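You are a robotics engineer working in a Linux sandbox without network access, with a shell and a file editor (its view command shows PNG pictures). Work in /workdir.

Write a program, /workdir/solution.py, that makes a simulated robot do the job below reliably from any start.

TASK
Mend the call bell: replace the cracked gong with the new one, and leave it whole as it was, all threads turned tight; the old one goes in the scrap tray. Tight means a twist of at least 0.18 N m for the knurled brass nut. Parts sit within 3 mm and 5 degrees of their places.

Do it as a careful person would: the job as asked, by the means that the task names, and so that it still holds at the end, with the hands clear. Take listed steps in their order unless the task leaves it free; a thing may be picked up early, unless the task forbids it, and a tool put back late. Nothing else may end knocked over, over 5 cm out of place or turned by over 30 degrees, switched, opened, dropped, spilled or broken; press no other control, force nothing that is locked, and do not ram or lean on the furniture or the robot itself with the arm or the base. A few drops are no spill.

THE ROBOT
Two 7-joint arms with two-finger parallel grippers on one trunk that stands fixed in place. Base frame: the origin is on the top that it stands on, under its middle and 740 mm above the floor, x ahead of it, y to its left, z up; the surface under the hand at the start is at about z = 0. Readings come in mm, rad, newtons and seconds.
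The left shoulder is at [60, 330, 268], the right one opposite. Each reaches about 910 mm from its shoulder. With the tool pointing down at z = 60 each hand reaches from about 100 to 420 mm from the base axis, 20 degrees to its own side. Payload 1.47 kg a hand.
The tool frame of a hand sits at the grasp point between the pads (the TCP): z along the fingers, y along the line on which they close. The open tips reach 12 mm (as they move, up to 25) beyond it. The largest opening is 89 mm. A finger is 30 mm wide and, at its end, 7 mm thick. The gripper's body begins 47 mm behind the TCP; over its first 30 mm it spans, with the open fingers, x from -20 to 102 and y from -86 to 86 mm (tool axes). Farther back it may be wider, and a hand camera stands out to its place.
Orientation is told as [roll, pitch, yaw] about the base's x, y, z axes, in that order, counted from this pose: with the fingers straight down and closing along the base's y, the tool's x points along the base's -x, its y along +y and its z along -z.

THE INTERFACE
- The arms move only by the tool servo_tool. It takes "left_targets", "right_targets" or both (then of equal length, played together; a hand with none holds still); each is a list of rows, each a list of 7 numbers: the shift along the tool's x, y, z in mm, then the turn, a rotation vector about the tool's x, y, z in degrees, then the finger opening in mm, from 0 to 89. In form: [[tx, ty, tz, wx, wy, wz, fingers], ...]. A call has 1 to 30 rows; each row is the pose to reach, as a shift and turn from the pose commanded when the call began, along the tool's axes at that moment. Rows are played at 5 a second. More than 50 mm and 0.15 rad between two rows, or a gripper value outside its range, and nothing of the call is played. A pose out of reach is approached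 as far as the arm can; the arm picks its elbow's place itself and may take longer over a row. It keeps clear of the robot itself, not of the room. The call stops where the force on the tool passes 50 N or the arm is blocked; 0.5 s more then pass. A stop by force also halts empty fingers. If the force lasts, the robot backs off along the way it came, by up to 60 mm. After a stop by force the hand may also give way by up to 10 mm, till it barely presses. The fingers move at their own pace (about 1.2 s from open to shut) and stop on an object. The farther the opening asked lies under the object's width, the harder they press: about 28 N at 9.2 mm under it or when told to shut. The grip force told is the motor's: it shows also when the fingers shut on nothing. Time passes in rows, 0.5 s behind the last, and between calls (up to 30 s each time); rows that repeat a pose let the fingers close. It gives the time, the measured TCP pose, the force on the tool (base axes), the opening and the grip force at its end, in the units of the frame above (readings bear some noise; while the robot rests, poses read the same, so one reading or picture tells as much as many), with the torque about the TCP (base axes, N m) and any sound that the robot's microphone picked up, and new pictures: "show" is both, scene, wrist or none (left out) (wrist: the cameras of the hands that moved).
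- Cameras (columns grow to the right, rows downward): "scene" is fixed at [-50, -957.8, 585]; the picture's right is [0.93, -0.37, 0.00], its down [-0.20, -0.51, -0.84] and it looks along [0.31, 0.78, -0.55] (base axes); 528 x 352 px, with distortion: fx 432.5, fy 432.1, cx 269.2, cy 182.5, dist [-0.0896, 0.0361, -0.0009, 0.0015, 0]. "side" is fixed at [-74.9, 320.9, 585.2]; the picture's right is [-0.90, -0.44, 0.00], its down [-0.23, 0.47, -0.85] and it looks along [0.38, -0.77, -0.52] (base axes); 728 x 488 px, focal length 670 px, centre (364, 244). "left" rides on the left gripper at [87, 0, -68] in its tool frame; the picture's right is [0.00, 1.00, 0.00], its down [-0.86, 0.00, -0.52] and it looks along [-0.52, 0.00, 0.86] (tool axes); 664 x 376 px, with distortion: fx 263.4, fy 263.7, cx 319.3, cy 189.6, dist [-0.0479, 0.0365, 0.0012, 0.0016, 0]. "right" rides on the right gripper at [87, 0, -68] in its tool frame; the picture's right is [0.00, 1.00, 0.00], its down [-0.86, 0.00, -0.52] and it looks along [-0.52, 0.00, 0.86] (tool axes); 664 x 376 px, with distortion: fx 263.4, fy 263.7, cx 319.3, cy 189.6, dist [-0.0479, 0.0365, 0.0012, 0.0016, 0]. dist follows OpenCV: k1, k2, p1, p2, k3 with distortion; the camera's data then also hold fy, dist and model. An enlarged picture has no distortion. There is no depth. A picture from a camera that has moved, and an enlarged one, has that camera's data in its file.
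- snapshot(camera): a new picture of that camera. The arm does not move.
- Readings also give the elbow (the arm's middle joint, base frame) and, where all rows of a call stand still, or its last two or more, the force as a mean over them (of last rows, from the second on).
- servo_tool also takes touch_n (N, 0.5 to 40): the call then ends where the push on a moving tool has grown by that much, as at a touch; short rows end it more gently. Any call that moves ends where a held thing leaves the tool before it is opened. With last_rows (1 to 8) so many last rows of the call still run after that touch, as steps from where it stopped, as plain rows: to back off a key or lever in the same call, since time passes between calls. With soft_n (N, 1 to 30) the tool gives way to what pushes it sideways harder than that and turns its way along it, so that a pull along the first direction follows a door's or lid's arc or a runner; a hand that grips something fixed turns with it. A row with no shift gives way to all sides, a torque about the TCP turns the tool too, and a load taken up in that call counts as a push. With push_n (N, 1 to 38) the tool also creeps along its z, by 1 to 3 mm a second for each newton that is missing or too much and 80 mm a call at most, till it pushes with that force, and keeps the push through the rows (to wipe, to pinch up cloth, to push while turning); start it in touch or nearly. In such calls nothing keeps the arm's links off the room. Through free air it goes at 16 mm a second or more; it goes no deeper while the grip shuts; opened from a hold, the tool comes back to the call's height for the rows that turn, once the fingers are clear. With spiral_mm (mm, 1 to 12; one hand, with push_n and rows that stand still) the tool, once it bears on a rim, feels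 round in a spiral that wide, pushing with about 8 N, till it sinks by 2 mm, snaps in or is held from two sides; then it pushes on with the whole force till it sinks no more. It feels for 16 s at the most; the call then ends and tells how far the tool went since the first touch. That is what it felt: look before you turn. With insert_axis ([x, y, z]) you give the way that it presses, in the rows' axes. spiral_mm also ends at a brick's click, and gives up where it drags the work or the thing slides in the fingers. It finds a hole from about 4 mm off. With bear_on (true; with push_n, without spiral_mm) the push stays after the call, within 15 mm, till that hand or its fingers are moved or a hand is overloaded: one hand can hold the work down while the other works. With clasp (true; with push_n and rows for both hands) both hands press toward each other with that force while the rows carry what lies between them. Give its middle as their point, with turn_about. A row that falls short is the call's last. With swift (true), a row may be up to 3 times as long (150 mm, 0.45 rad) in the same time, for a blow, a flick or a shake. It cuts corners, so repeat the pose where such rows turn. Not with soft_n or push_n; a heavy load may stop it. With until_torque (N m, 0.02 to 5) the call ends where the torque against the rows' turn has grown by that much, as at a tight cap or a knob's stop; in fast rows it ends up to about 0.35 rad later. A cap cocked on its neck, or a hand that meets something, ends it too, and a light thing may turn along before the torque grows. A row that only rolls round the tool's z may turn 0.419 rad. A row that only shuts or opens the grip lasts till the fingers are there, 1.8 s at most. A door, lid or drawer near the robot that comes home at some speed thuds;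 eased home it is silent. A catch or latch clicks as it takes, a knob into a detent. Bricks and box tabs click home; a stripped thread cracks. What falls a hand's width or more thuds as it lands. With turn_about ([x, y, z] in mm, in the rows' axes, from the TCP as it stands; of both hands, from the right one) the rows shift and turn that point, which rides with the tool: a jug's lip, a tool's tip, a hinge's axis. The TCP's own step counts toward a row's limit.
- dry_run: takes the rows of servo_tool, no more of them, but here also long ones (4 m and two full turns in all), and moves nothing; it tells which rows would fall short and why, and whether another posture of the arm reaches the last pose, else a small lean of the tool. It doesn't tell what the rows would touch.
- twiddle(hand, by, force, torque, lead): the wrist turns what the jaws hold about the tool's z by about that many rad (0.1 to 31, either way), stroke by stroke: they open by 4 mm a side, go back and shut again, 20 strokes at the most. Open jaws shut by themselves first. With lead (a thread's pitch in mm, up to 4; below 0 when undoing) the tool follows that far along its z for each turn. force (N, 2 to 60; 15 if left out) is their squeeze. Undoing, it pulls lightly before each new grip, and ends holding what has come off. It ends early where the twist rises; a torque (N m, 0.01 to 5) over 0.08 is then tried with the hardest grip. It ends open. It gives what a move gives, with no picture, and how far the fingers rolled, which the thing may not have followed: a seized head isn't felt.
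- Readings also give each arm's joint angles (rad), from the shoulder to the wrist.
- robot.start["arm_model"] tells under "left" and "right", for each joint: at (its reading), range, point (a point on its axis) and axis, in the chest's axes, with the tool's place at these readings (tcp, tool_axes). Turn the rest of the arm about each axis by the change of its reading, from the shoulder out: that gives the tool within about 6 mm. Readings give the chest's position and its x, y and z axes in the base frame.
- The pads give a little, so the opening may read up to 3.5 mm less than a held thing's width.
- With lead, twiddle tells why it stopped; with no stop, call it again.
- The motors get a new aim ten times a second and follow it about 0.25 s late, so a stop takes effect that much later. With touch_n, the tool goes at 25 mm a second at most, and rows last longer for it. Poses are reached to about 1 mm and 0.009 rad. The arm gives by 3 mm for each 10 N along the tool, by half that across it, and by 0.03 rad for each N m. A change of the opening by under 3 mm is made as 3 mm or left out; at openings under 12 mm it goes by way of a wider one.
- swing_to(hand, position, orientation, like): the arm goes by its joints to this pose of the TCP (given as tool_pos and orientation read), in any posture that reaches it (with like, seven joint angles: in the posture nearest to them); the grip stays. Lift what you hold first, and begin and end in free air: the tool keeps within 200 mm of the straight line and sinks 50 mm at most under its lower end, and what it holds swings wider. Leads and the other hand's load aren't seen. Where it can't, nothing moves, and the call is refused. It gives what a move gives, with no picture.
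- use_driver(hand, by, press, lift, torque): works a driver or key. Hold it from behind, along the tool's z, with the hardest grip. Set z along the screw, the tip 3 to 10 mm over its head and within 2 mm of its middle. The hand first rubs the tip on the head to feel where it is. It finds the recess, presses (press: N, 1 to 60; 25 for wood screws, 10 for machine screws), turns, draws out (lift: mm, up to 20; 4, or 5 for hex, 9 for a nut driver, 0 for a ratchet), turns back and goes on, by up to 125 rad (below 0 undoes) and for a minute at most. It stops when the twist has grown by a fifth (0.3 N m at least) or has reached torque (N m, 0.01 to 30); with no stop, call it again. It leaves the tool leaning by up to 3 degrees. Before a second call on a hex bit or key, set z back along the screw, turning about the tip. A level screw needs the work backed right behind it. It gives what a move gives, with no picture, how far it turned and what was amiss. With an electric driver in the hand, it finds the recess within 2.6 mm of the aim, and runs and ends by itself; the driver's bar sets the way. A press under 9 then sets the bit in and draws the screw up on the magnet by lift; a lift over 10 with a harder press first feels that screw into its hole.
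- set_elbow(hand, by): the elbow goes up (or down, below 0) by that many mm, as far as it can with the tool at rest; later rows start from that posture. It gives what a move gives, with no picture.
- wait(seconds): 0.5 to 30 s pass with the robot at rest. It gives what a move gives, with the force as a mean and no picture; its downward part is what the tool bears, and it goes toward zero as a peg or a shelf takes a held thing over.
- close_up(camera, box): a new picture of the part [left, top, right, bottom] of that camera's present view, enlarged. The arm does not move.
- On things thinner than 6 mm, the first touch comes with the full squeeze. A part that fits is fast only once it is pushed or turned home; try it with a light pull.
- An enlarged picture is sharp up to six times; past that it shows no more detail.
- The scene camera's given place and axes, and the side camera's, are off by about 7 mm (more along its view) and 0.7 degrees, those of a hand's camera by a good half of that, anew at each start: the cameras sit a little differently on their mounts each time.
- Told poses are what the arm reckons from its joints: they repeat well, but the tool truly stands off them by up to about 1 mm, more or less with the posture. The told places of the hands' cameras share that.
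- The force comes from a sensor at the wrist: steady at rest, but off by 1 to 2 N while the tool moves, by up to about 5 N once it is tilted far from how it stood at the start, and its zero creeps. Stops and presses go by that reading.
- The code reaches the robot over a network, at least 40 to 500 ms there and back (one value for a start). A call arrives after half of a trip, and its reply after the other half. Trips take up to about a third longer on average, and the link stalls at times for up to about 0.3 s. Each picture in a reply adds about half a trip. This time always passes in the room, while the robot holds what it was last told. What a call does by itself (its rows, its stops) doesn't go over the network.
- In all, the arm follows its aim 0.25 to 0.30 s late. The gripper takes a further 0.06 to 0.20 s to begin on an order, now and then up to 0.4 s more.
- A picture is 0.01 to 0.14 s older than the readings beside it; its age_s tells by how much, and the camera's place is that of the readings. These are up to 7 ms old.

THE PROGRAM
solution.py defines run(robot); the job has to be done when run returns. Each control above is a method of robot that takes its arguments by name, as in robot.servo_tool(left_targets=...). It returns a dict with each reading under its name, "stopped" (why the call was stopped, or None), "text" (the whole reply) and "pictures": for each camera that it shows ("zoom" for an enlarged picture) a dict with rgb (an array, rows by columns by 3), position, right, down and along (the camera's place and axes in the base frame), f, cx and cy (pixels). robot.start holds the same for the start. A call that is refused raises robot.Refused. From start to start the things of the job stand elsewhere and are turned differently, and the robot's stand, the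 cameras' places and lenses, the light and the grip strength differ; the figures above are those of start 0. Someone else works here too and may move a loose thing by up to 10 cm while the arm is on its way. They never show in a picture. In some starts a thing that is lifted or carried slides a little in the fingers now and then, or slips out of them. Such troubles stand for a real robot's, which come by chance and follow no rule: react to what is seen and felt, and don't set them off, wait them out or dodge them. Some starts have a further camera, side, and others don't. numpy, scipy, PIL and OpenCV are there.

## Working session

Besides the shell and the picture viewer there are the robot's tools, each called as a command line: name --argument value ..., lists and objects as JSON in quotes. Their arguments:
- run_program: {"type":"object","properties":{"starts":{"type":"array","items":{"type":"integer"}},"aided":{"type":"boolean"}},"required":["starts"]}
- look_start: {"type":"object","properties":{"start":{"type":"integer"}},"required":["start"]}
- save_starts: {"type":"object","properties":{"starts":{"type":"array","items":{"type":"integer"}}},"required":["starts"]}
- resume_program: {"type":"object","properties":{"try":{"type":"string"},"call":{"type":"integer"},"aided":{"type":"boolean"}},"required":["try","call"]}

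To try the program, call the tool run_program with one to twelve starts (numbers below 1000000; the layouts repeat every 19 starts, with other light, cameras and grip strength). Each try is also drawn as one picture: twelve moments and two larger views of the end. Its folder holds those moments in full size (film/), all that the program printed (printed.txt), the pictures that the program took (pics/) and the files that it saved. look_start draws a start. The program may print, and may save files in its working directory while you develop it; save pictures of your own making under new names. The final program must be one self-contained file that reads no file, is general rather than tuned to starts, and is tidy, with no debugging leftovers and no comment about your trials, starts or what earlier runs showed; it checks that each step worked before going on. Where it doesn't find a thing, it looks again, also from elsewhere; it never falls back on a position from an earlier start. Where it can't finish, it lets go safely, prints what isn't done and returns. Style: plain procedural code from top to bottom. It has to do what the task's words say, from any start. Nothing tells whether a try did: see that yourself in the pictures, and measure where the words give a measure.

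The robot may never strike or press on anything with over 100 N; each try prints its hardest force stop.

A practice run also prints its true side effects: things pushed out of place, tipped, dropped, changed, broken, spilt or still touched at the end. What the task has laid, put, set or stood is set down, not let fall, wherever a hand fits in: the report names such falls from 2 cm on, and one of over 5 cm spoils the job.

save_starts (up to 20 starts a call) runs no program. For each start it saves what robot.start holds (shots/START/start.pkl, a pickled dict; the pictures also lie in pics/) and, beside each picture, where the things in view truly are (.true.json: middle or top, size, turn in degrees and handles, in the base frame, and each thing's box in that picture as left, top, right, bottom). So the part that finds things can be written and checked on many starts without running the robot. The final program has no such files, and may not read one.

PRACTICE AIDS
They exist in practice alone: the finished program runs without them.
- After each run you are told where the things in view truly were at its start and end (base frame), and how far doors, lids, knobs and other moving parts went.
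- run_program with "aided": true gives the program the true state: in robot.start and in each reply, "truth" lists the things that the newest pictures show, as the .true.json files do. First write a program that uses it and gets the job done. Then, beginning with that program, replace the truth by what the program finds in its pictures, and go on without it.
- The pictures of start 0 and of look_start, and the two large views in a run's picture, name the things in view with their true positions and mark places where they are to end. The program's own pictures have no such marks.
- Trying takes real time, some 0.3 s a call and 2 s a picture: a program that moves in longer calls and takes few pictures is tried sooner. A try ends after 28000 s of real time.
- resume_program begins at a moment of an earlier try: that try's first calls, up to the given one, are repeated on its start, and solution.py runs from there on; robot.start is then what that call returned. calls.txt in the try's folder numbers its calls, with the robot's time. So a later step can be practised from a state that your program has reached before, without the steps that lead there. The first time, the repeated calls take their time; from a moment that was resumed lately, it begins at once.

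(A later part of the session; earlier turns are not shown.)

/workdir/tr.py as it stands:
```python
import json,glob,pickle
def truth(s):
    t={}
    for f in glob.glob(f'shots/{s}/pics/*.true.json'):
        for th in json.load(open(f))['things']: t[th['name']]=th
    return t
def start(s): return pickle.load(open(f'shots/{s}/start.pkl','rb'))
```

View /workdir/pics/sc0.png

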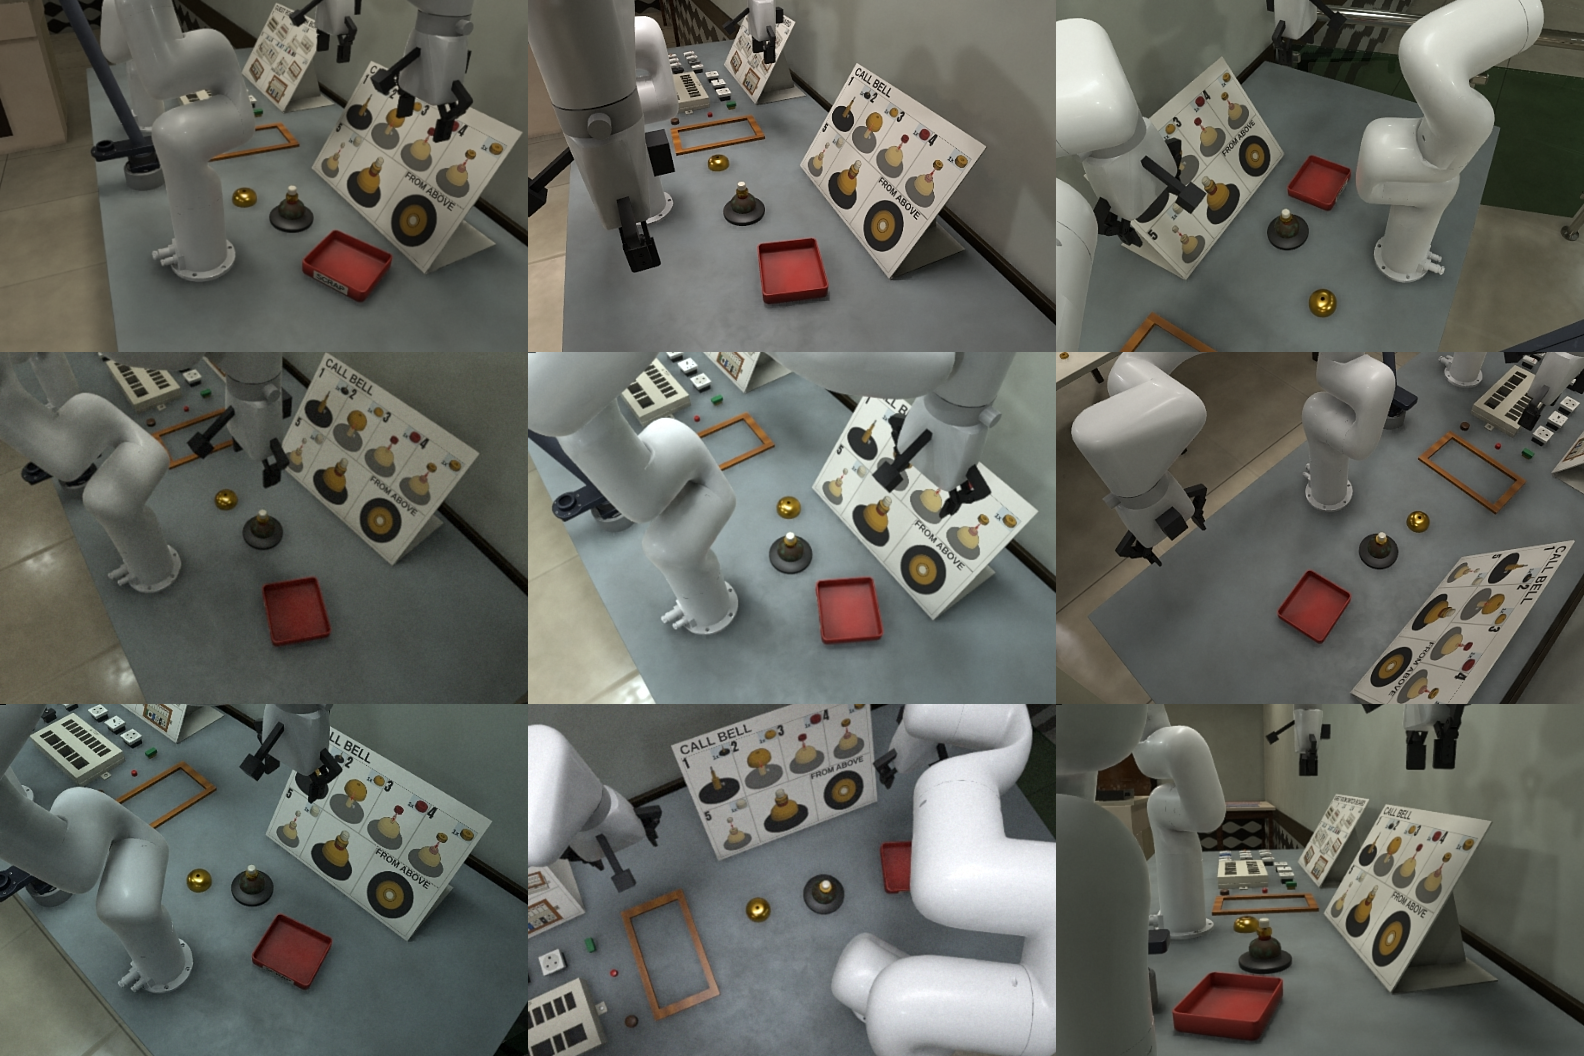

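View /workdir/pics/sc1.png

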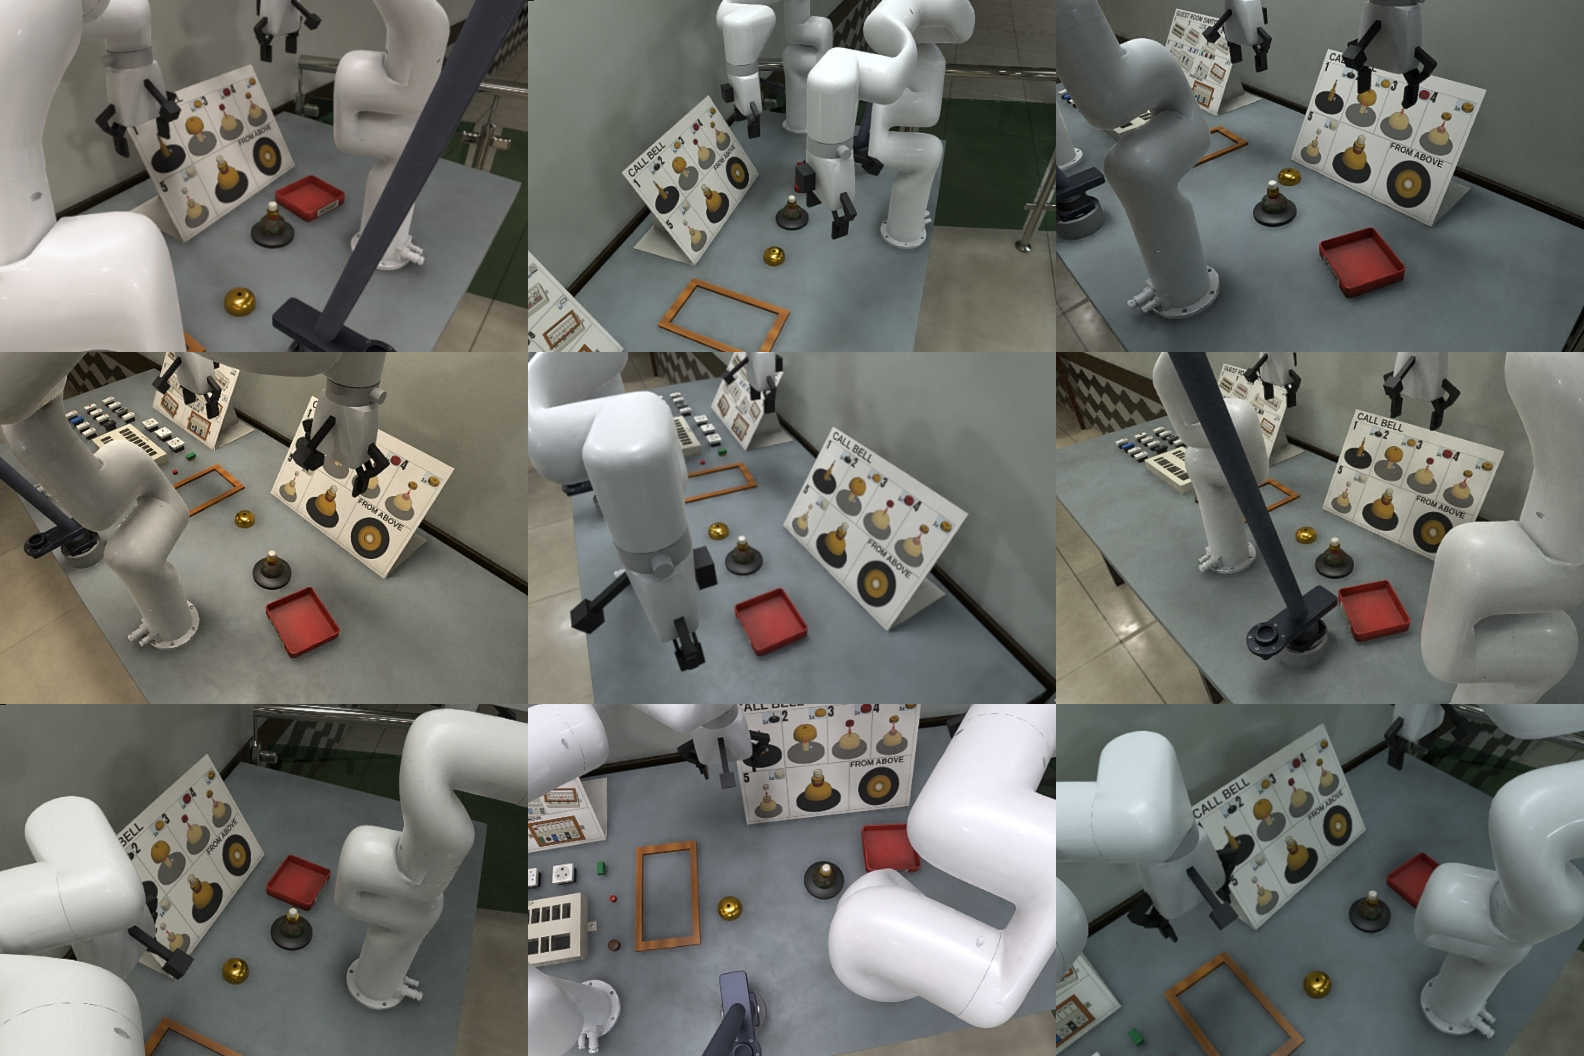

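```bash
cd /workdir; mkdir -p dev; cat > dev/base.py <<'E'
import numpy as np, cv2, pickle
from scipy.spatial.transform import Rotation as Rot
R0=np.diag([-1.,1.,-1.])
S={}
def upd(r):
    S.update({k:v for k,v in r.items() if k!='pictures'})
    return r
def pose(h):
    return np.array(S[h+'_tool_pos'],float), Rot.from_euler('xyz',S[h+'_orientation']).as_matrix()@R0
def down(yaw=0,pitch=0,roll=0):
    return Rot.from_euler('xyz',[roll,pitch,yaw],degrees=True).as_matrix()@R0
def rows_to(h,p,R,w,step=40,astep=0.13,minrows=1):
    p0,Ra=pose(h)
    d=Ra.T@(np.array(p,float)-p0); rv=Rot.from_matrix(Ra.T@R).as_rotvec()
    n=max(minrows,int(np.ceil(np.linalg.norm(d)/step)),int(np.ceil(np.linalg.norm(rv)/astep)))
    return [[*map(float,d*k/n),*map(float,np.degrees(rv)*k/n),float(w)] for k in range(1,n+1)]
def brief(h,r,tag=''):
    print(tag,h,'t',r['clock'],'p',r[h+'_tool_pos'],'o',r[h+'_orientation'],'F',r[h+'_force'],'T',r[h+'_ft_torque'],'w',r[h+'_gripper_width'],'g',r[h+'_grip_force'],'stop',r['stopped'],
      '|',' / '.join(l for l in r['text'].split('\n') if not l.startswith(('left_','right_','chest','clock','truth')))[:600])
def move(robot,h,p,R,w,step=40,tag='',hold=0,**kw):
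    for _ in range(3):
        rows=rows_to(h,p,R,w,step)
        rows+= [rows[-1]]*hold
        r=upd(robot.servo_tool(**{h+'_targets':rows[:30]},**kw))
        brief(h,r,tag)
        if len(rows)<=30 or r['stopped']: break
    return r
def rel(robot,h,rows,tag='',**kw):
    r=upd(robot.servo_tool(**{h+'_targets':rows},**kw)); brief(h,r,tag); return r
def proj(c,P):
    d=np.atleast_2d(P)-c['position']
    x=d@c['right']/(d@c['along']); y=d@c['down']/(d@c['along'])
    if c.get('dist') is not None:
        k1,k2,p1,p2,k3=c['dist']; r2=x*x+y*y; q=1+k1*r2+k2*r2**2+k3*r2**3
        x,y=x*q+2*p1*x*y+p2*(r2+2*x*x), y*q+p1*(r2+2*y*y)+2*p2*x*y
    return np.c_[c['cx']+c['f']*x,c['cy']+c.get('fy',c['f'])*y]
def zoom(robot,cam,P,rad,c=None):
    if c is None: c=robot.snapshot(camera=cam)['pictures'][cam]
    u,v=proj(c,np.array(P,float))[0]; s=rad*c['f']/((np.array(P)-c['position'])@c['along'])
    H,W=c['rgb'].shape[:2]
    box=[int(max(0,u-s)),int(max(0,v-s)),int(min(W,u+s)),int(min(H,v+s))]
    r=robot.close_up(camera=cam,box=box); z=r['pictures']['zoom']
    print('zoom',cam,box,z['rgb'].shape,{k:v for k,v in z.items() if k!='rgb'})
    return z
E
cat > dev/e1.py <<'E'
def run(robot):
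    upd(robot.start)
    B=np.array([270,-280,0.])
    c=robot.start['pictures']['side']
    zoom(robot,'side',B+[0,0,40],65,c)
    zoom(robot,'side',[199,-174,13],45,c)
    r=robot.close_up(camera='side',box=[10,70,320,400]); print(r['text'])
    h='right'
    r=move(robot,h,[300,-380,280],down(0),89)
    r=move(robot,h,B+[0,0,125],down(0),89,show='wrist'); print(r['text'])
    zoom(robot,h,B+[0,0,40],60,r['pictures'][h])
    zoom(robot,h,B+[0,0,65],25,r['pictures'][h])
    r=move(robot,h,[330,-280,220],down(0,-30),89,show='wrist')
    r=robot.close_up(camera=h,box=[330,100,560,300])
    r=move(robot,h,[330,-170,220],down(0,-30),89,show='wrist')
    r=robot.close_up(camera=h,box=[220,100,420,260])
    r=move(robot,h,B+[0,0,140],down(0,0),89)
    r=move(robot,h,B+[0,0,95],down(0,-25),89,show='wrist')
    zoom(robot,h,B+[0,0,60],35,r['pictures'][h])
E
cat dev/base.py dev/e1.py > solution.py
```

```text
(no output)
```

run_program --starts '[0]' --aided true

```text
start 0: the program ran to its end; ended at 11 s after 14 calls; force stops 0; side effects: none; picture: runs/002_start0/film.png
truly, at the start (base frame, mm): gong middle [199.0, -174.0, 13.0], turned -5.0 degrees; red collar middle [270.0, -280.0, 51.0], turned -90.0 degrees; knurled brass nut middle [270.0, -280.0, 61.0], turned -90.0 degrees; cream plunger cap middle [270.0, -280.0, 77.0], turned -90.0 degrees; cracked gong middle [270.0, -280.0, 34.0], turned -90.0 degrees; scrap top [303.0, -461.0, 4.0], turned -60.0 degrees; call bell leaflet middle [512.0, -314.0, 133.0], turned -86.0 degrees; scrap tray middle [303.0, -461.0, 15.0], turned -60.0 degrees; black bell base middle [270.0, -280.0, 40.0], turned -90.0 degrees; brown cover frame middle [300.0, 95.0, 5.0], turned -3.0 degrees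; green fuse carrier middle [390.0, 250.0, 11.0], turned -91.0 degrees
truly, at the end (base frame, mm): gong middle [199.0, -174.0, 13.0], turned -5.0 degrees; red collar middle [270.0, -280.0, 51.0], turned -90.0 degrees; knurled brass nut middle [270.0, -280.0, 61.0], turned -90.0 degrees; cream plunger cap middle [270.0, -280.0, 77.0], turned -90.0 degrees; cracked gong middle [270.0, -280.0, 34.0], turned -90.0 degrees; scrap top [303.0, -461.0, 4.0], turned -60.0 degrees; black bell base middle [270.0, -280.0, 40.0], turned -90.0 degrees; scrap tray middle [303.0, -461.0, 15.0], turned -60.0 degrees; call bell leaflet middle [512.0, -314.0, 133.0], turned -86.0 degrees; brown cover frame middle [300.0, 95.0, 5.0], turned -3.0 degrees; green fuse carrier middle [390.0, 250.0, 11.0], turned -91.0 degrees; red lens middle [310.0, 225.0, 6.0], turned -90.0 degrees
3.5, 293.5]
left_orientation: [0.0, 0.0, -0.006]
left_force: [-0.2, 0.0, 0.0]
left_ft_torque: [-0.01, -0.03, 0.0]
left_gripper_width: 88.8
left_grip_force: 0.1
left_joint angles: [0.773, 0.332, 0.044, 1.428, -0.014, 1.382, -2.328]
left_elbow: [162.0, 227.2, 528.0]
right_tool_pos: [269.1, -280.1, 125.1]
right_orientation: [-0.003, 0.0, -0.002]
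right_force: [-0.3, -0.4, -0.2]
right_ft_torque: [0.06, -0.04, 0.0]
right_gripper_width: 88.8
right_grip_force: 0.1
right_joint angles: [-0.616, -1.241, 0.899, 2.953, 0.857, 1.36, 2.677]
right_elbow: [-134.1, -142.0, 394.0]
right joints allow a turn about the tool's z of: [0.524, -6.283]
chest position: [0.1, -0.1, 268.1]
chest axes: [[1.0, 0.0, 0.0], [0.0, 1.0, 0.0], [0.0, 0.0, 1.0]]
zoom right [230, 93, 410, 273] (377, 664, 3) {'position': array([ 182.5, -280.5,  193. ]), 'right': array([ 2.0e-04,  1.0e+00, -2.1e-03]), 'down': array([0.8563, 0.0009, 0.5165]), 'along': array([ 0.5165, -0.0019, -0.8563]), 'f': 546.0, 'cx': 330.9, 'cy': 202.5, 'age_s': 0.127}
zoom right [277, 162, 363, 247] (377, 664, 3) {'position': array([ 183. , -280.5,  193.2]), 'right': array([6.e-04, 1.e+00, 0.e+00]), 'down': array([ 8.607e-01, -5.000e-04,  5.091e-01]), 'along': array([ 5.091e-01, -4.000e-04, -8.607e-01]), 'f': 1165.5, 'cx': 328.9, 'cy': 122.3, 'age_s': 0.109}
 right t 6.2 p [330.1, -280.9, 220.1] o [0.007, -0.517, -0.002] F [0.1, 0.1, -0.2] T [0.0, 0.0, 0.0] w 88.8 g 0.1 stop None | right joints allow a turn about the tool's z of: [0.524, -6.283]
 right t 7.8 p [330.6, -169.1, 219.5] o [-0.001, -0.526, -0.002] F [0.6, 0.1, -0.2] T [0.0, 0.06, 0.0] w 88.8 g 0.0 stop None | right joints allow a turn about the tool's z of: [0.175, -6.283]
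 right t 10.1 p [270.5, -281.1, 140.5] o [0.002, -0.002, 0.005] F [-0.3, -0.2, -0.2] T [0.02, -0.02, 0.0] w 88.8 g 0.0 stop None | right joints allow a turn about the tool's z of: [0.524, -6.283]
 right t 11.0 p [270.7, -280.9, 133.6] o [-0.002, -0.07, 0.003] F [0.2, -0.2, -0.2] T [0.03, 0.03, 0.0] w 88.8 g 0.0 stop None | right hand out of reach, approached as far as the arm can: row 1 (row 1: the arm would meet the robot's body; short by 4.0 mm and 0.035 rad) / right joints allow a turn about the tool's z of: [0.0, -6.283]
zoom right [264, 127, 378, 240] (377, 664, 3) {'position': array([ 179.3, -281.4,  194.8]), 'right': array([-0.0038,  1.    , -0.0012]), 'down': array([0.8182, 0.0038, 0.5749]), 'along': array([ 0.5749,  0.0012, -0.8182]), 'f': 875.2, 'cx': 326.4, 'cy': 208.9, 'age_s': 0.123}
```

```bash
cd /workdir; ls runs/002_start0 runs/002_start0/pics; cat runs/002_start0/calls.txt; head -c 2500 runs/002_start0/printed.txt
cat > mont.py <<'E'
import sys,cv2,numpy as np
out=sys.argv[1]; n=int(sys.argv[2]); fs=sys.argv[3:]
ims=[cv2.imread(f) for f in fs]
W=max(i.shape[1] for i in ims);H=max(i.shape[0] for i in ims)
R=(len(ims)+n-1)//n
M=np.zeros((R*H,n*W,3),np.uint8)
for k,i in enumerate(ims):
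    i=i.copy();cv2.putText(i,fs[k].split('/')[-1],(4,14),0,0.45,(0,255,255),1)
    M[k//n*H:k//n*H+i.shape[0],k%n*W:k%n*W+i.shape[1]]=i
if M.shape[1]>1600: M=cv2.resize(M,None,fx=1600/M.shape[1],fy=1600/M.shape[1],interpolation=cv2.INTER_AREA)
cv2.imwrite(out,M)
E
python3 mont.py pics/m.png 2 $(ls runs/002_start0/pics/*zoom*.png)
```

```text
runs/002_start0:
calls.txt
film
film.png
pics
printed.txt
solution.py

runs/002_start0/pics:
000_left.json
000_left.png
000_right.json
000_right.png
000_scene.json
000_scene.png
000_side.json
000_side.png
001_zoom.json
001_zoom.png
002_zoom.json
002_zoom.png
003_zoom.json
003_zoom.png
005_right.json
005_right.png
006_zoom.json
006_zoom.png
007_zoom.json
007_zoom.png
008_right.json
008_right.png
010_zoom.json
010_zoom.png
011_right.json
011_right.png
012_zoom.json
012_zoom.png
014_right.json
014_right.png
015_zoom.json
015_zoom.png
1 0.1 s close_up
2 0.4 s close_up
3 0.6 s close_up
4 2.2 s servo_tool
5 3.9 s servo_tool
6 4.2 s close_up
7 4.4 s close_up
8 6.2 s servo_tool
9 6.4 s close_up
10 7.8 s servo_tool
11 8.1 s close_up
12 10.1 s servo_tool
13 11.0 s servo_tool
14 11.2 s close_up
zoom side [280, 274, 380, 374] (488, 728, 3) {'position': array([-74.9, 320.9, 585.2]), 'right': array([-0.8967, -0.4426,  0.    ]), 'down': array([-0.2305,  0.4671, -0.8536]), 'along': array([ 0.3778, -0.7655, -0.5209]), 'f': 3271.5, 'cx': 529.9, 'cy': -146.4, 'age_s': 0.117}
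zoom side [302, 372, 379, 449] (488, 728, 3) {'position': array([-74.9, 320.9, 585.2]), 'right': array([-0.8967, -0.4426,  0.    ]), 'down': array([-0.2305,  0.4671, -0.8536]), 'along': array([ 0.3778, -0.7655, -0.5209]), 'f': 4248.7, 'cx': 512.9, 'cy': -811.2, 'age_s': 0.133}
1.48 times; it has an f, cx and cy of its own
 right t 2.2 p [299.9, -379.2, 279.5] o [-0.002, -0.005, 0.0] F [0.3, -0.2, -0.2] T [0.02, 0.06, -0.01] w 88.8 g 0.1 stop None | right joints allow a turn about the tool's z of: [1.396, -6.283]
 right t 3.9 p [269.1, -280.1, 125.1] o [-0.003, 0.0, -0.002] F [-0.3, -0.4, -0.2] T [0.06, -0.04, 0.0] w 88.8 g 0.1 stop None | right joints allow a turn about the tool's z of: [0.524, -6.283]
clock: 3.9
left_tool_pos: [455.0, -83.5, 293.5]
left_orientation: [0.0, 0.0, -0.006]
left_force: [-0.2, 0.0, 0.0]
left_ft_torque: [-0.01, -0.03, 0.0]
left_gripper_width: 88.8
left_grip_force: 0.1
left_joint angles: [0.773, 0.332, 0.044, 1.428, -0.014, 1.382, -2.328]
left_elbow: [162.0, 227.2, 528.0]
right_tool_pos: [269.1, -280.1, 125.1]
right_orientation: [-0.003, 0.0, -0.002]
right_force: [-0.3, -0.4, -0.2]
right_ft_torque: [0.06, -0.04, 0.0]
right_gripper_width: 88.8
right_grip_force: 0.1
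right_joint angles: [-0.616, -1.241, 0.899, 2.953, 0.857, 1.36, 2.677]
right_elbow: [-134.1, -142.0, 394.0]
right joints allow a turn about the tool's z of: [0.524, -6.283]
chest position: [0.1, -0.1, 268.1]
chest axes: [[1.0, 0.0, 0.0], [0.0, 1.0, 0.0], [0.0, 0.0, 1.0]]
zoom right [230, 93, 410, 273] (377, 664, 3) {'position': array([ 182.5, -280.5,  193. ]), 'right': array([ 2.0e-04,  1.0e+00, -2.1e-03]), 'down': array([0.8563, 0.0009, 0.5165]), 'along': array([ 0.5165, -0.0019, -0.8563]), 'f': 546.0, 'cx': 330.9, 'cy': 202.5, 'age_s': 0.127}
zoom right [277, 162, 363, 247] (377, 664, 3) {'position': array([ 183. , -280.5,  193.2]), 'right': array([6.e-04, 1.e+00, 0.e+00]), 'down': array([ 8.607e-01, -5.000e-04,  5.091e-01]), 'along': array([ 5.091e-01, -4.000e-04, -8.607e-01]), 'f': 1165.5, 'cx': 328.9, 'cy': 122.3, 'age_s': 0.109}
 right t 6.2 p [330.1, -280.9, 220.1] o [0.007, -0.517, -0.002] F [0.1, 0.1, -0.2] T [0.0, 0.0, 0.0] w 88.8 g 0.1 stop None | right joints allow a turn about the tool
```

View /workdir/pics/m.png

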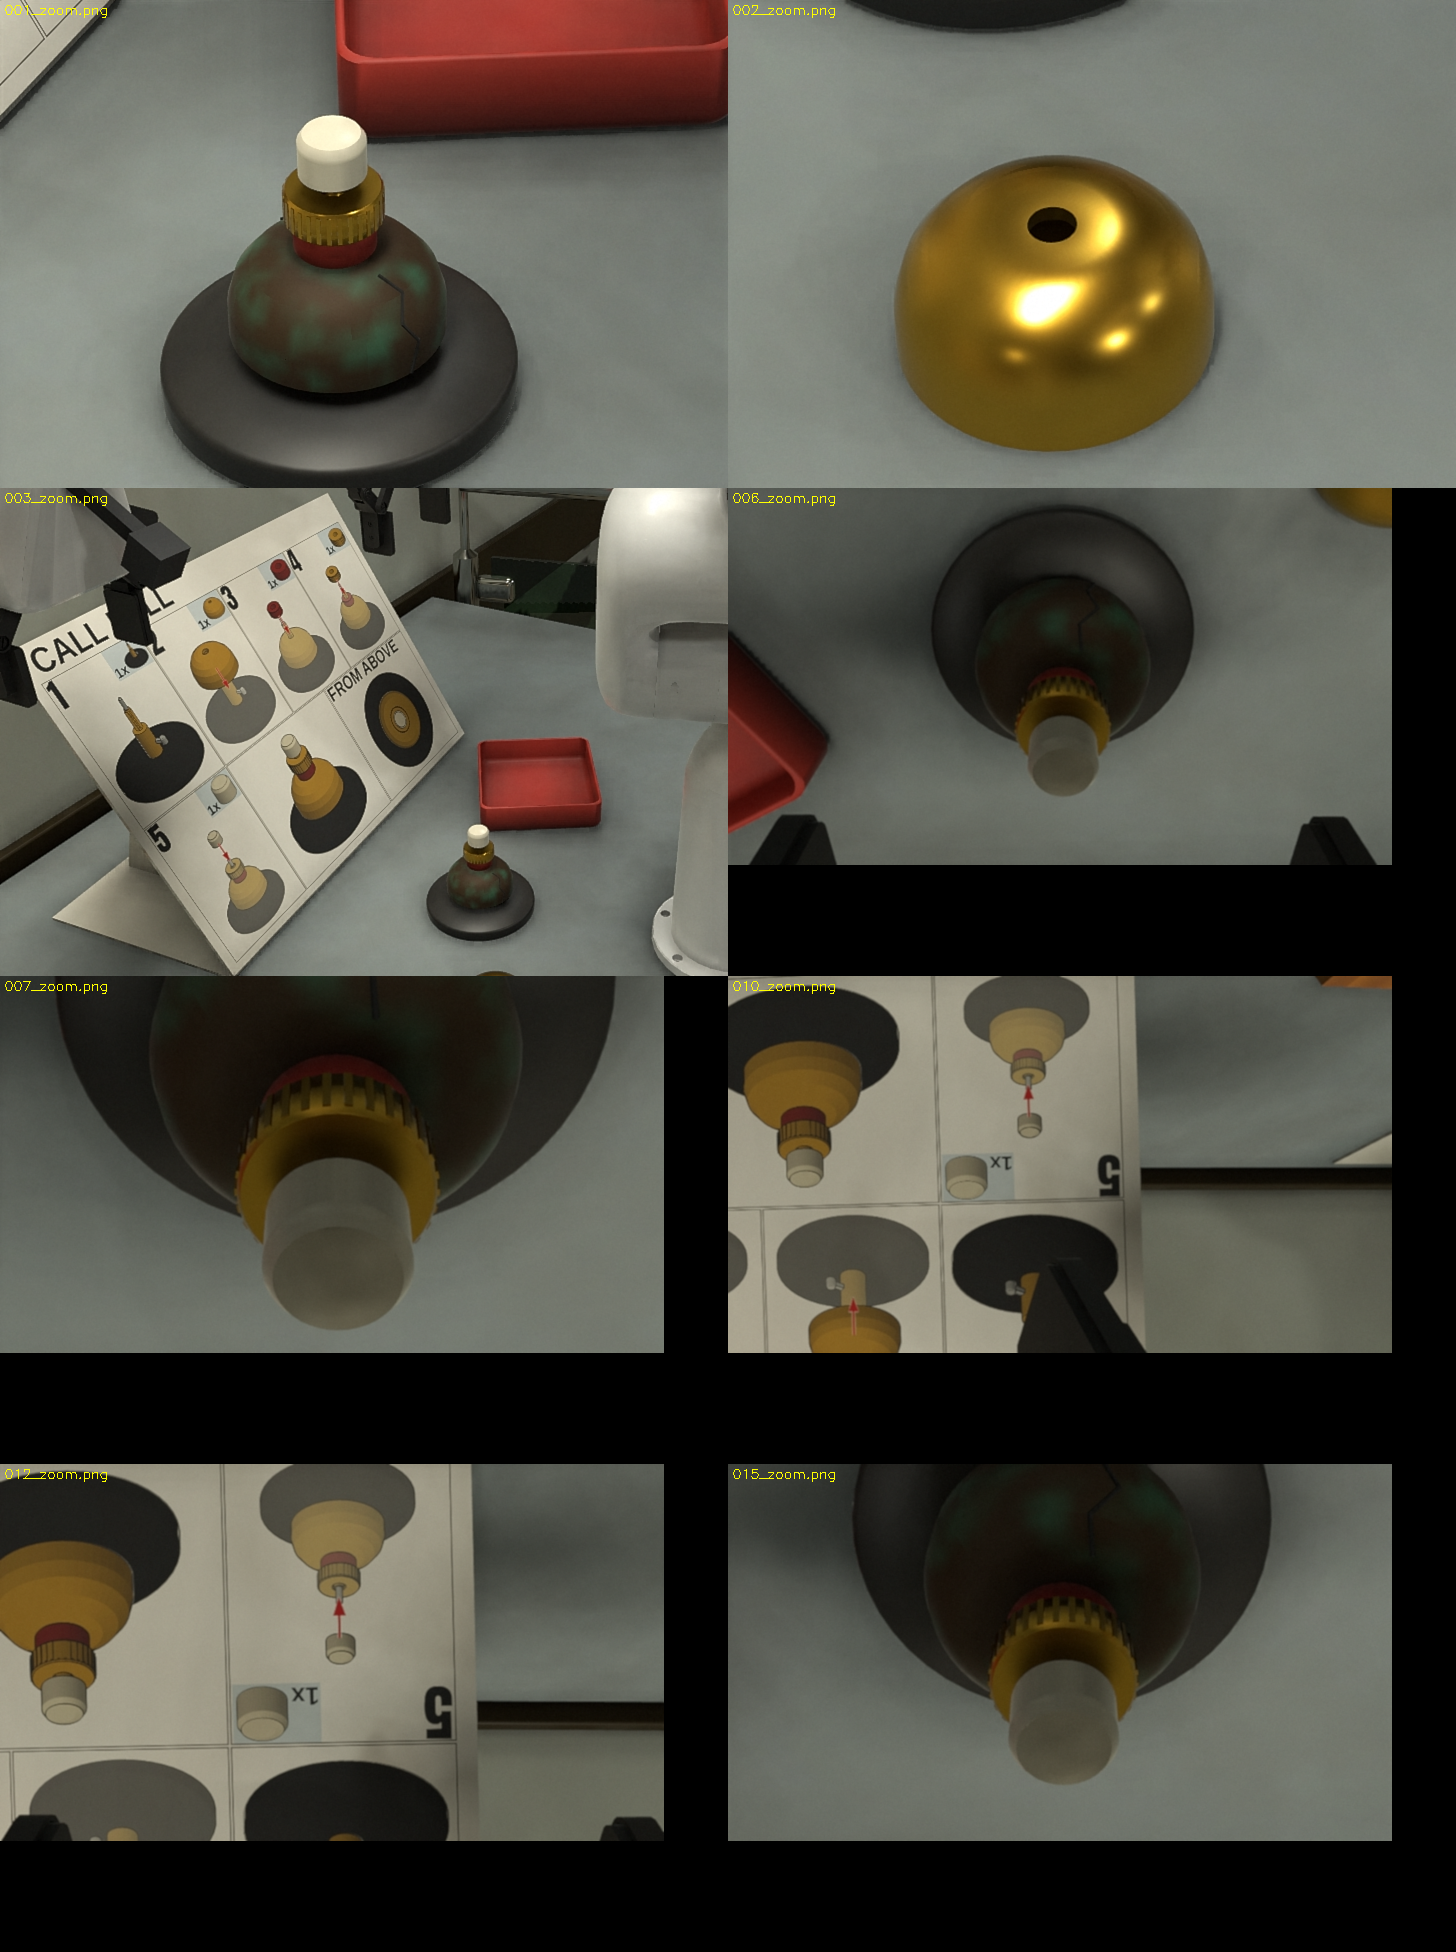

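```bash
cd /workdir; cat > dev/e2.py <<'E'
def run(robot):
    upd(robot.start)
    B=np.array([320,-280,0.])
    h='right'
    P=np.array([390,-200,0.])
    P=np.array([300,-150,0.])
    move(robot,h,[300,-400,300],down(0),89)
    move(robot,h,P+[0,0,150],down(0),89)
    for w in [89,75,62,56,40,30,24,18,0]:
        move(robot,h,P+[0,0,32],down(0),w,hold=3)
        r=move(robot,h,P+[0,0,8],down(0),w,step=1,touch_n=2,tag='TOUCH')
        r=upd(robot.wait(seconds=0.5)); brief(h,r,'W')
    move(robot,h,P+[0,0,150],down(0),40)
    r=move(robot,h,B+[0,0,125],down(0),40,hold=3,show='wrist')
E
cat dev/base.py dev/e2.py > solution.py
```

```text
(no output)
```

run_program --starts '[2]' --aided true

```text
start 2: the program ran to its end; ended at 63 s after 31 calls; force stops 0; side effects: none; picture: runs/003_start2/film.png
truly, at the start (base frame, mm): gong middle [173.0, -156.0, 13.0], turned -145.0 degrees; red collar middle [320.0, -280.0, 51.0], turned -90.0 degrees; knurled brass nut middle [320.0, -280.0, 61.0], turned -90.0 degrees; cream plunger cap middle [320.0, -280.0, 77.0], turned -90.0 degrees; cracked gong middle [320.0, -280.0, 34.0], turned -90.0 degrees; scrap top [314.0, -439.0, 4.0], turned -91.0 degrees; scrap tray middle [314.0, -439.0, 15.0], turned -91.0 degrees; brown cover frame middle [350.0, 95.0, 5.0], turned -3.0 degrees; call bell leaflet middle [549.0, -290.0, 133.0], turned -92.0 degrees; black bell base middle [320.0, -280.0, 40.0], turned -90.0 degrees; red lens middle [360.0, 225.0, 6.0], turned -90.0 degrees; green fuse carrier middle [440.0, 250.0, 11.0], turned -91.0 degrees; brown fan knob middle [245.0, 225.0, 7.0], turned -92.0 degrees
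truly, at the end (base frame, mm): gong middle [173.0, -156.0, 13.0], turned -145.0 degrees; red collar middle [320.0, -280.0, 51.0], turned -90.0 degrees; knurled brass nut middle [320.0, -280.0, 61.0], turned -90.0 degrees; cream plunger cap middle [320.0, -280.0, 77.0], turned -90.0 degrees; cracked gong middle [320.0, -280.0, 34.0], turned -90.0 degrees; scrap top [314.0, -439.0, 4.0], turned -91.0 degrees; black bell base middle [320.0, -280.0, 40.0], turned -90.0 degrees; scrap tray middle [314.0, -439.0, 15.0], turned -91.0 degrees; call bell leaflet middle [549.0, -290.0, 133.0], turned -92.0 degrees; brown cover frame middle [350.0, 95.0, 5.0], turned -3.0 degrees; red lens middle [360.0, 225.0, 6.0], turned -90.0 degrees; green fuse carrier middle [440.0, 250.0, 11.0], turned -91.0 degrees; brown fan knob middle [245.0, 225.0, 7.0], turned -92.0 degrees
 as was asked; the commanded pose now lies on the row's line, as far along as the tool got | right joints allow a turn about the tool's z of: [0.175, -6.283] / stopped in row 9 (right hand): the force on the tool changed by as much as was asked; the commanded pose now lies on the row's line, as far along as the tool got
W right t 48.0 p [300.7, -149.9, 25.7] o [-0.001, 0.003, -0.002] F [-0.1, 0.2, -0.1] T [-0.04, -0.02, 0.0] w 24.1 g 0.1 stop None | 
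 right t 49.6 p [299.0, -149.3, 31.8] o [-0.001, 0.003, 0.0] F [0.0, 0.1, -0.2] T [-0.02, 0.0, -0.01] w 18.0 g 0.0 stop None | right joints allow a turn about the tool's z of: [0.175, -6.283]
TOUCH right t 52.0 p [299.7, -150.1, 25.7] o [0.0, 0.0, 0.002] F [0.3, 0.0, 0.1] T [-0.01, 0.04, 0.0] w 18.0 g 0.1 stop stopped in row 9 (right hand): the force on the tool changed by as much as was asked; the commanded pose now lies on the row's line, as far along as the tool got | right joints allow a turn about the tool's z of: [0.175, -6.283] / stopped in row 9 (right hand): the force on the tool changed by as much as was asked; the commanded pose now lies on the row's line, as far along as the tool got
W right t 53.3 p [299.7, -150.0, 25.7] o [0.0, 0.0, 0.002] F [0.1, 0.0, 0.0] T [-0.01, 0.02, 0.0] w 18.0 g 0.1 stop None | 
 right t 54.9 p [299.7, -150.3, 32.1] o [0.0, 0.0, 0.002] F [0.4, 0.1, -0.5] T [-0.01, 0.05, 0.0] w 0.0 g 22.9 stop None | right joints allow a turn about the tool's z of: [0.175, -6.283]
TOUCH right t 57.6 p [300.4, -150.0, 24.8] o [0.0, 0.0, 0.002] F [-0.2, -0.2, 0.5] T [-0.01, 0.01, 0.0] w 0.0 g 22.7 stop stopped in row 10 (right hand): the force on the tool changed by as much as was asked; the commanded pose now lies on the row's line, as far along as the tool got | right joints allow a turn about the tool's z of: [0.175, -6.283] / stopped in row 10 (right hand): the force on the tool changed by as much as was asked; the commanded pose now lies on the row's line, as far along as the tool got
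W right t 58.9 p [300.4, -149.9, 24.8] o [0.0, 0.0, 0.002] F [-0.1, 0.0, 0.4] T [-0.01, -0.01, 0.0] w 0.0 g 22.7 stop None | 
 right t 60.5 p [299.2, -150.2, 150.1] o [0.002, -0.002, 0.002] F [0.0, 0.2, -0.2] T [-0.03, 0.0, 0.0] w 40.1 g 0.0 stop None | right joints allow a turn about the tool's z of: [0.175, -6.283]
 right t 62.6 p [319.4, -279.2, 125.2] o [-0.003, 0.0, -0.005] F [0.0, 0.1, -0.1] T [-0.02, 0.0, 0.0] w 40.1 g 0.0 stop None | right joints allow a turn about the tool's z of: [0.349, -6.283]
```

```bash
cd /workdir; d=$(ls -d runs/* | tail -1); grep -E '^(W|TOUCH)' $d/printed.txt | cut -c1-230; tail -2 $d/calls.txt
```

```text
TOUCH right t 11.5 p [300.2, -150.4, 12.8] o [0.0, 0.002, 0.0] F [0.2, 0.1, 0.3] T [-0.03, 0.02, 0.01] w 88.7 g 0.4 stop stopped in row 23 (right hand): the force on the tool changed by as much as was asked; the commanded pose now
W right t 12.7 p [300.2, -150.4, 12.8] o [0.0, 0.002, 0.0] F [0.2, -0.2, 0.1] T [0.01, 0.02, 0.0] w 88.7 g 0.6 stop None | 
TOUCH right t 18.3 p [299.4, -149.8, 17.8] o [0.0, 0.002, 0.0] F [0.0, 0.1, 0.0] T [-0.02, -0.01, 0.0] w 74.8 g 0.0 stop stopped in row 16 (right hand): the force on the tool changed by as much as was asked; the commanded pose now
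W right t 19.5 p [299.4, -149.8, 17.8] o [0.0, 0.002, 0.0] F [0.0, 0.2, -0.1] T [-0.03, 0.01, -0.01] w 74.8 g 0.0 stop None | 
TOUCH right t 24.5 p [300.5, -149.8, 21.0] o [0.0, 0.002, 0.0] F [0.2, -0.4, 0.4] T [0.03, 0.02, 0.0] w 61.9 g 0.1 stop stopped in row 13 (right hand): the force on the tool changed by as much as was asked; the commanded pose now 
W right t 25.7 p [300.5, -149.8, 21.0] o [0.0, 0.002, 0.0] F [0.0, -0.2, 0.2] T [0.03, 0.01, 0.0] w 61.9 g 0.1 stop None | 
TOUCH right t 30.6 p [300.6, -150.4, 22.5] o [0.001, -0.005, 0.0] F [0.1, -0.2, 0.3] T [-0.01, 0.04, 0.01] w 56.1 g 0.1 stop stopped in row 12 (right hand): the force on the tool changed by as much as was asked; the commanded pose
W right t 31.8 p [300.6, -150.4, 22.5] o [0.003, -0.005, 0.0] F [0.1, -0.2, 0.2] T [0.02, 0.03, 0.0] w 56.1 g 0.2 stop None | 
TOUCH right t 36.0 p [299.9, -150.1, 24.9] o [0.0, 0.003, -0.002] F [-0.2, 0.0, -0.2] T [0.0, -0.02, 0.0] w 40.1 g 0.0 stop stopped in row 9 (right hand): the force on the tool changed by as much as was asked; the commanded pose n
W right t 37.3 p [299.9, -150.1, 24.9] o [-0.002, 0.003, 0.0] F [-0.2, -0.1, 0.0] T [0.01, -0.03, 0.0] w 40.1 g 0.0 stop None | 
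TOUCH right t 41.4 p [299.7, -150.0, 25.4] o [0.002, -0.005, 0.0] F [0.3, 0.1, 0.4] T [-0.04, 0.02, 0.0] w 29.9 g 0.6 stop stopped in row 9 (right hand): the force on the tool changed by as much as was asked; the commanded pose no
W right t 42.7 p [299.7, -150.1, 25.4] o [0.002, -0.005, 0.0] F [0.3, 0.2, 0.2] T [-0.03, 0.03, 0.0] w 29.9 g 0.1 stop None | 
TOUCH right t 46.7 p [300.6, -149.9, 25.7] o [-0.001, 0.003, -0.002] F [-0.1, 0.1, 0.1] T [-0.03, -0.02, 0.0] w 24.1 g 0.1 stop stopped in row 9 (right hand): the force on the tool changed by as much as was asked; the commanded po
W right t 48.0 p [300.7, -149.9, 25.7] o [-0.001, 0.003, -0.002] F [-0.1, 0.2, -0.1] T [-0.04, -0.02, 0.0] w 24.1 g 0.1 stop None | 
TOUCH right t 52.0 p [299.7, -150.1, 25.7] o [0.0, 0.0, 0.002] F [0.3, 0.0, 0.1] T [-0.01, 0.04, 0.0] w 18.0 g 0.1 stop stopped in row 9 (right hand): the force on the tool changed by as much as was asked; the commanded pose now l
W right t 53.3 p [299.7, -150.0, 25.7] o [0.0, 0.0, 0.002] F [0.1, 0.0, 0.0] T [-0.01, 0.02, 0.0] w 18.0 g 0.1 stop None | 
TOUCH right t 57.6 p [300.4, -150.0, 24.8] o [0.0, 0.0, 0.002] F [-0.2, -0.2, 0.5] T [-0.01, 0.01, 0.0] w 0.0 g 22.7 stop stopped in row 10 (right hand): the force on the tool changed by as much as was asked; the commanded pose no
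W right t 58.9 p [300.4, -149.9, 24.8] o [0.0, 0.0, 0.002] F [-0.1, 0.0, 0.4] T [-0.01, -0.01, 0.0] w 0.0 g 22.7 stop None | 
30 60.5 s servo_tool
31 62.6 s servo_tool
```

```bash
cd /workdir
python3 - <<'E'
s=open('/workdir/dev/base.py').read()
a=s.index('def brief'); b=s.index('def move')
s=s[:a]+'''def brief(h,r,tag=''):
    ex=' / '.join(l for l in r['text'].split('\\n') if not l.startswith(('left_','right_','chest','clock','truth','right joints','left joints')))
    ex=ex.replace('the force on the tool changed by as much as was asked; the commanded pose now lies on the row\\'s line, as far along as the tool got','touch')
    print(tag,h[0],'t',r['clock'],'p',r[h+'_tool_pos'],'o',r[h+'_orientation'],'F',r[h+'_force'],'T',r[h+'_ft_torque'],'w',r[h+'_gripper_width'],'g',r[h+'_grip_force'],'|',ex[:500])
def tru(r,names=('gong','cracked gong','red collar','knurled brass nut','cream plunger cap','black bell base')):
    T=r.get('truth'); T=T['things'] if isinstance(T,dict) else T
    print('   TRUE','; '.join(f"{t['name']} {t['centre']} y{t['yaw']} t{t['tilt']}" for t in T if t['name'] in names))
'''+s[b:]
s=s.replace("    print('zoom',cam,box,z['rgb'].shape,{k:v for k,v in z.items() if k!='rgb'})\n","")
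open('/workdir/dev/base.py','w').write(s)
E
cat > dev/e3.py <<'E'
def run(robot):
    upd(robot.start)
    B=np.array([320,-280,0.])
    h='right'
    r=move(robot,h,B+[0,0,99],down(0),40,hold=2)
    for k in range(3): r=move(robot,h,B+[0,0,99],down(0),40,hold=1)
    r=rel(robot,h,[[0,0,0,0,0,0,5]]*3,show='scene'); tru(r)
    for k in range(10):
        r=rel(robot,h,[[0,0,-1.5,0,0,0,5]]*3,show='scene'); tru(r)
    zoom(robot,'side',B+[0,0,50],70)
    r=rel(robot,h,[[0,0,-20,0,0,0,5]]*3,show='both'); tru(r)
    zoom(robot,'side',B+[0,0,50],70)
    zoom(robot,'right',B+[0,0,90],40)
E
cat dev/base.py dev/e3.py > solution.py
```

```text
(no output)
```

resume_program --try "runs/003_start2" --call 31 --aided true

```text
start 2: the program ran to its end; ended at 89 s after 22 calls; force stops 0; side effects: cb base was pushed out of place; cb button is still touched; picture: runs/004_start2/film.png
truly, at the start (base frame, mm): gong middle [173.0, -156.0, 13.0], turned -145.0 degrees; red collar middle [320.0, -280.0, 51.0], turned -90.0 degrees; knurled brass nut middle [320.0, -280.0, 61.0], turned -90.0 degrees; cream plunger cap middle [320.0, -280.0, 77.0], turned -90.0 degrees; cracked gong middle [320.0, -280.0, 34.0], turned -90.0 degrees; scrap top [314.0, -439.0, 4.0], turned -91.0 degrees; scrap tray middle [314.0, -439.0, 15.0], turned -91.0 degrees; brown cover frame middle [350.0, 95.0, 5.0], turned -3.0 degrees; call bell leaflet middle [549.0, -290.0, 133.0], turned -92.0 degrees; black bell base middle [320.0, -280.0, 40.0], turned -90.0 degrees; red lens middle [360.0, 225.0, 6.0], turned -90.0 degrees; green fuse carrier middle [440.0, 250.0, 11.0], turned -91.0 degrees; brown fan knob middle [245.0, 225.0, 7.0], turned -92.0 degrees
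truly, at the end (base frame, mm): gong middle [173.0, -156.0, 13.0], turned -145.0 degrees; red collar middle [320.0, -279.0, 87.0], turned -90.0 degrees; knurled brass nut middle [320.0, -279.0, 96.0], turned -90.0 degrees; cream plunger cap middle [320.0, -279.0, 113.0], turned -90.0 degrees; cracked gong middle [320.0, -279.0, 69.0], turned -90.0 degrees; scrap top [314.0, -439.0, 4.0], turned -91.0 degrees; black bell base middle [320.0, -279.0, 75.0], turned -90.0 degrees; scrap tray middle [314.0, -439.0, 15.0], turned -91.0 degrees; call bell leaflet middle [549.0, -290.0, 133.0], turned -92.0 degrees; brown cover frame middle [350.0, 95.0, 5.0], turned -3.0 degrees; red lens middle [360.0, 225.0, 6.0], turned -90.0 degrees; green fuse carrier middle [440.0, 250.0, 11.0], turned -91.0 degrees; brown fan knob middle [245.0, 225.0, 7.0], turned -92.0 degrees
, -280.0, 39.0] y-90.0 t0; black bell base [320.0, -280.0, 45.0] y-90.0 t0
 r t 78.8 p [320.0, -279.7, 105.9] o [0.003, 0.003, 0.004] F [0.2, 0.1, -8.5] T [-0.01, 0.03, -0.01] w 18.0 g 27.9 | 
   TRUE gong [173.0, -156.0, 13.0] y-145.0 t0; red collar [320.0, -280.0, 58.0] y-90.0 t0; knurled brass nut [320.0, -280.0, 67.0] y-90.0 t0; cream plunger cap [320.0, -280.0, 84.0] y-90.0 t0; cracked gong [320.0, -280.0, 41.0] y-90.0 t0; black bell base [320.0, -280.0, 46.0] y-90.0 t0
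 r t 80.3 p [319.9, -279.9, 107.4] o [0.003, 0.003, 0.004] F [0.1, 0.2, -8.4] T [-0.02, 0.02, -0.01] w 18.0 g 27.6 | 
   TRUE gong [173.0, -156.0, 13.0] y-145.0 t0; red collar [320.0, -280.0, 59.0] y-90.0 t0; knurled brass nut [320.0, -280.0, 69.0] y-90.0 t0; cream plunger cap [320.0, -280.0, 85.0] y-90.0 t0; cracked gong [320.0, -280.0, 42.0] y-90.0 t0; black bell base [320.0, -280.0, 48.0] y-90.0 t0
 r t 81.8 p [319.6, -279.9, 108.8] o [0.003, 0.003, 0.004] F [0.0, 0.2, -8.4] T [-0.03, 0.01, 0.0] w 18.0 g 27.6 | 
   TRUE gong [173.0, -156.0, 13.0] y-145.0 t0; red collar [319.0, -280.0, 61.0] y-90.0 t0; knurled brass nut [319.0, -280.0, 70.0] y-90.0 t0; cream plunger cap [319.0, -280.0, 87.0] y-90.0 t0; cracked gong [319.0, -280.0, 43.0] y-90.0 t0; black bell base [319.0, -280.0, 49.0] y-90.0 t0
 r t 83.3 p [320.3, -279.6, 110.2] o [0.003, 0.003, 0.004] F [0.1, 0.3, -8.5] T [-0.05, 0.02, 0.0] w 18.0 g 28.2 | 
   TRUE gong [173.0, -156.0, 13.0] y-145.0 t0; red collar [320.0, -279.0, 62.0] y-90.0 t0; knurled brass nut [320.0, -279.0, 72.0] y-90.0 t0; cream plunger cap [320.0, -279.0, 88.0] y-90.0 t0; cracked gong [320.0, -279.0, 45.0] y-90.0 t0; black bell base [320.0, -279.0, 50.0] y-90.0 t0
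 r t 84.9 p [320.3, -279.5, 111.8] o [0.003, 0.003, 0.004] F [0.1, 0.1, -8.5] T [-0.02, 0.02, 0.0] w 18.0 g 28.4 | 
   TRUE gong [173.0, -156.0, 13.0] y-145.0 t0; red collar [320.0, -279.0, 64.0] y-90.0 t0; knurled brass nut [320.0, -279.0, 73.0] y-90.0 t0; cream plunger cap [320.0, -279.0, 90.0] y-90.0 t0; cracked gong [320.0, -279.0, 46.0] y-90.0 t0; black bell base [320.0, -279.0, 52.0] y-90.0 t0
 r t 87.1 p [320.4, -279.4, 134.8] o [0.003, 0.003, 0.004] F [-0.1, -0.1, -8.7] T [0.03, -0.02, 0.0] w 18.0 g 27.9 | 
   TRUE gong [173.0, -156.0, 13.0] y-145.0 t0; red collar [320.0, -279.0, 87.0] y-90.0 t0; knurled brass nut [320.0, -279.0, 96.0] y-90.0 t0; cream plunger cap [320.0, -279.0, 113.0] y-90.0 t0; cracked gong [320.0, -279.0, 69.0] y-90.0 t0; black bell base [320.0, -279.0, 75.0] y-90.0 t0
```

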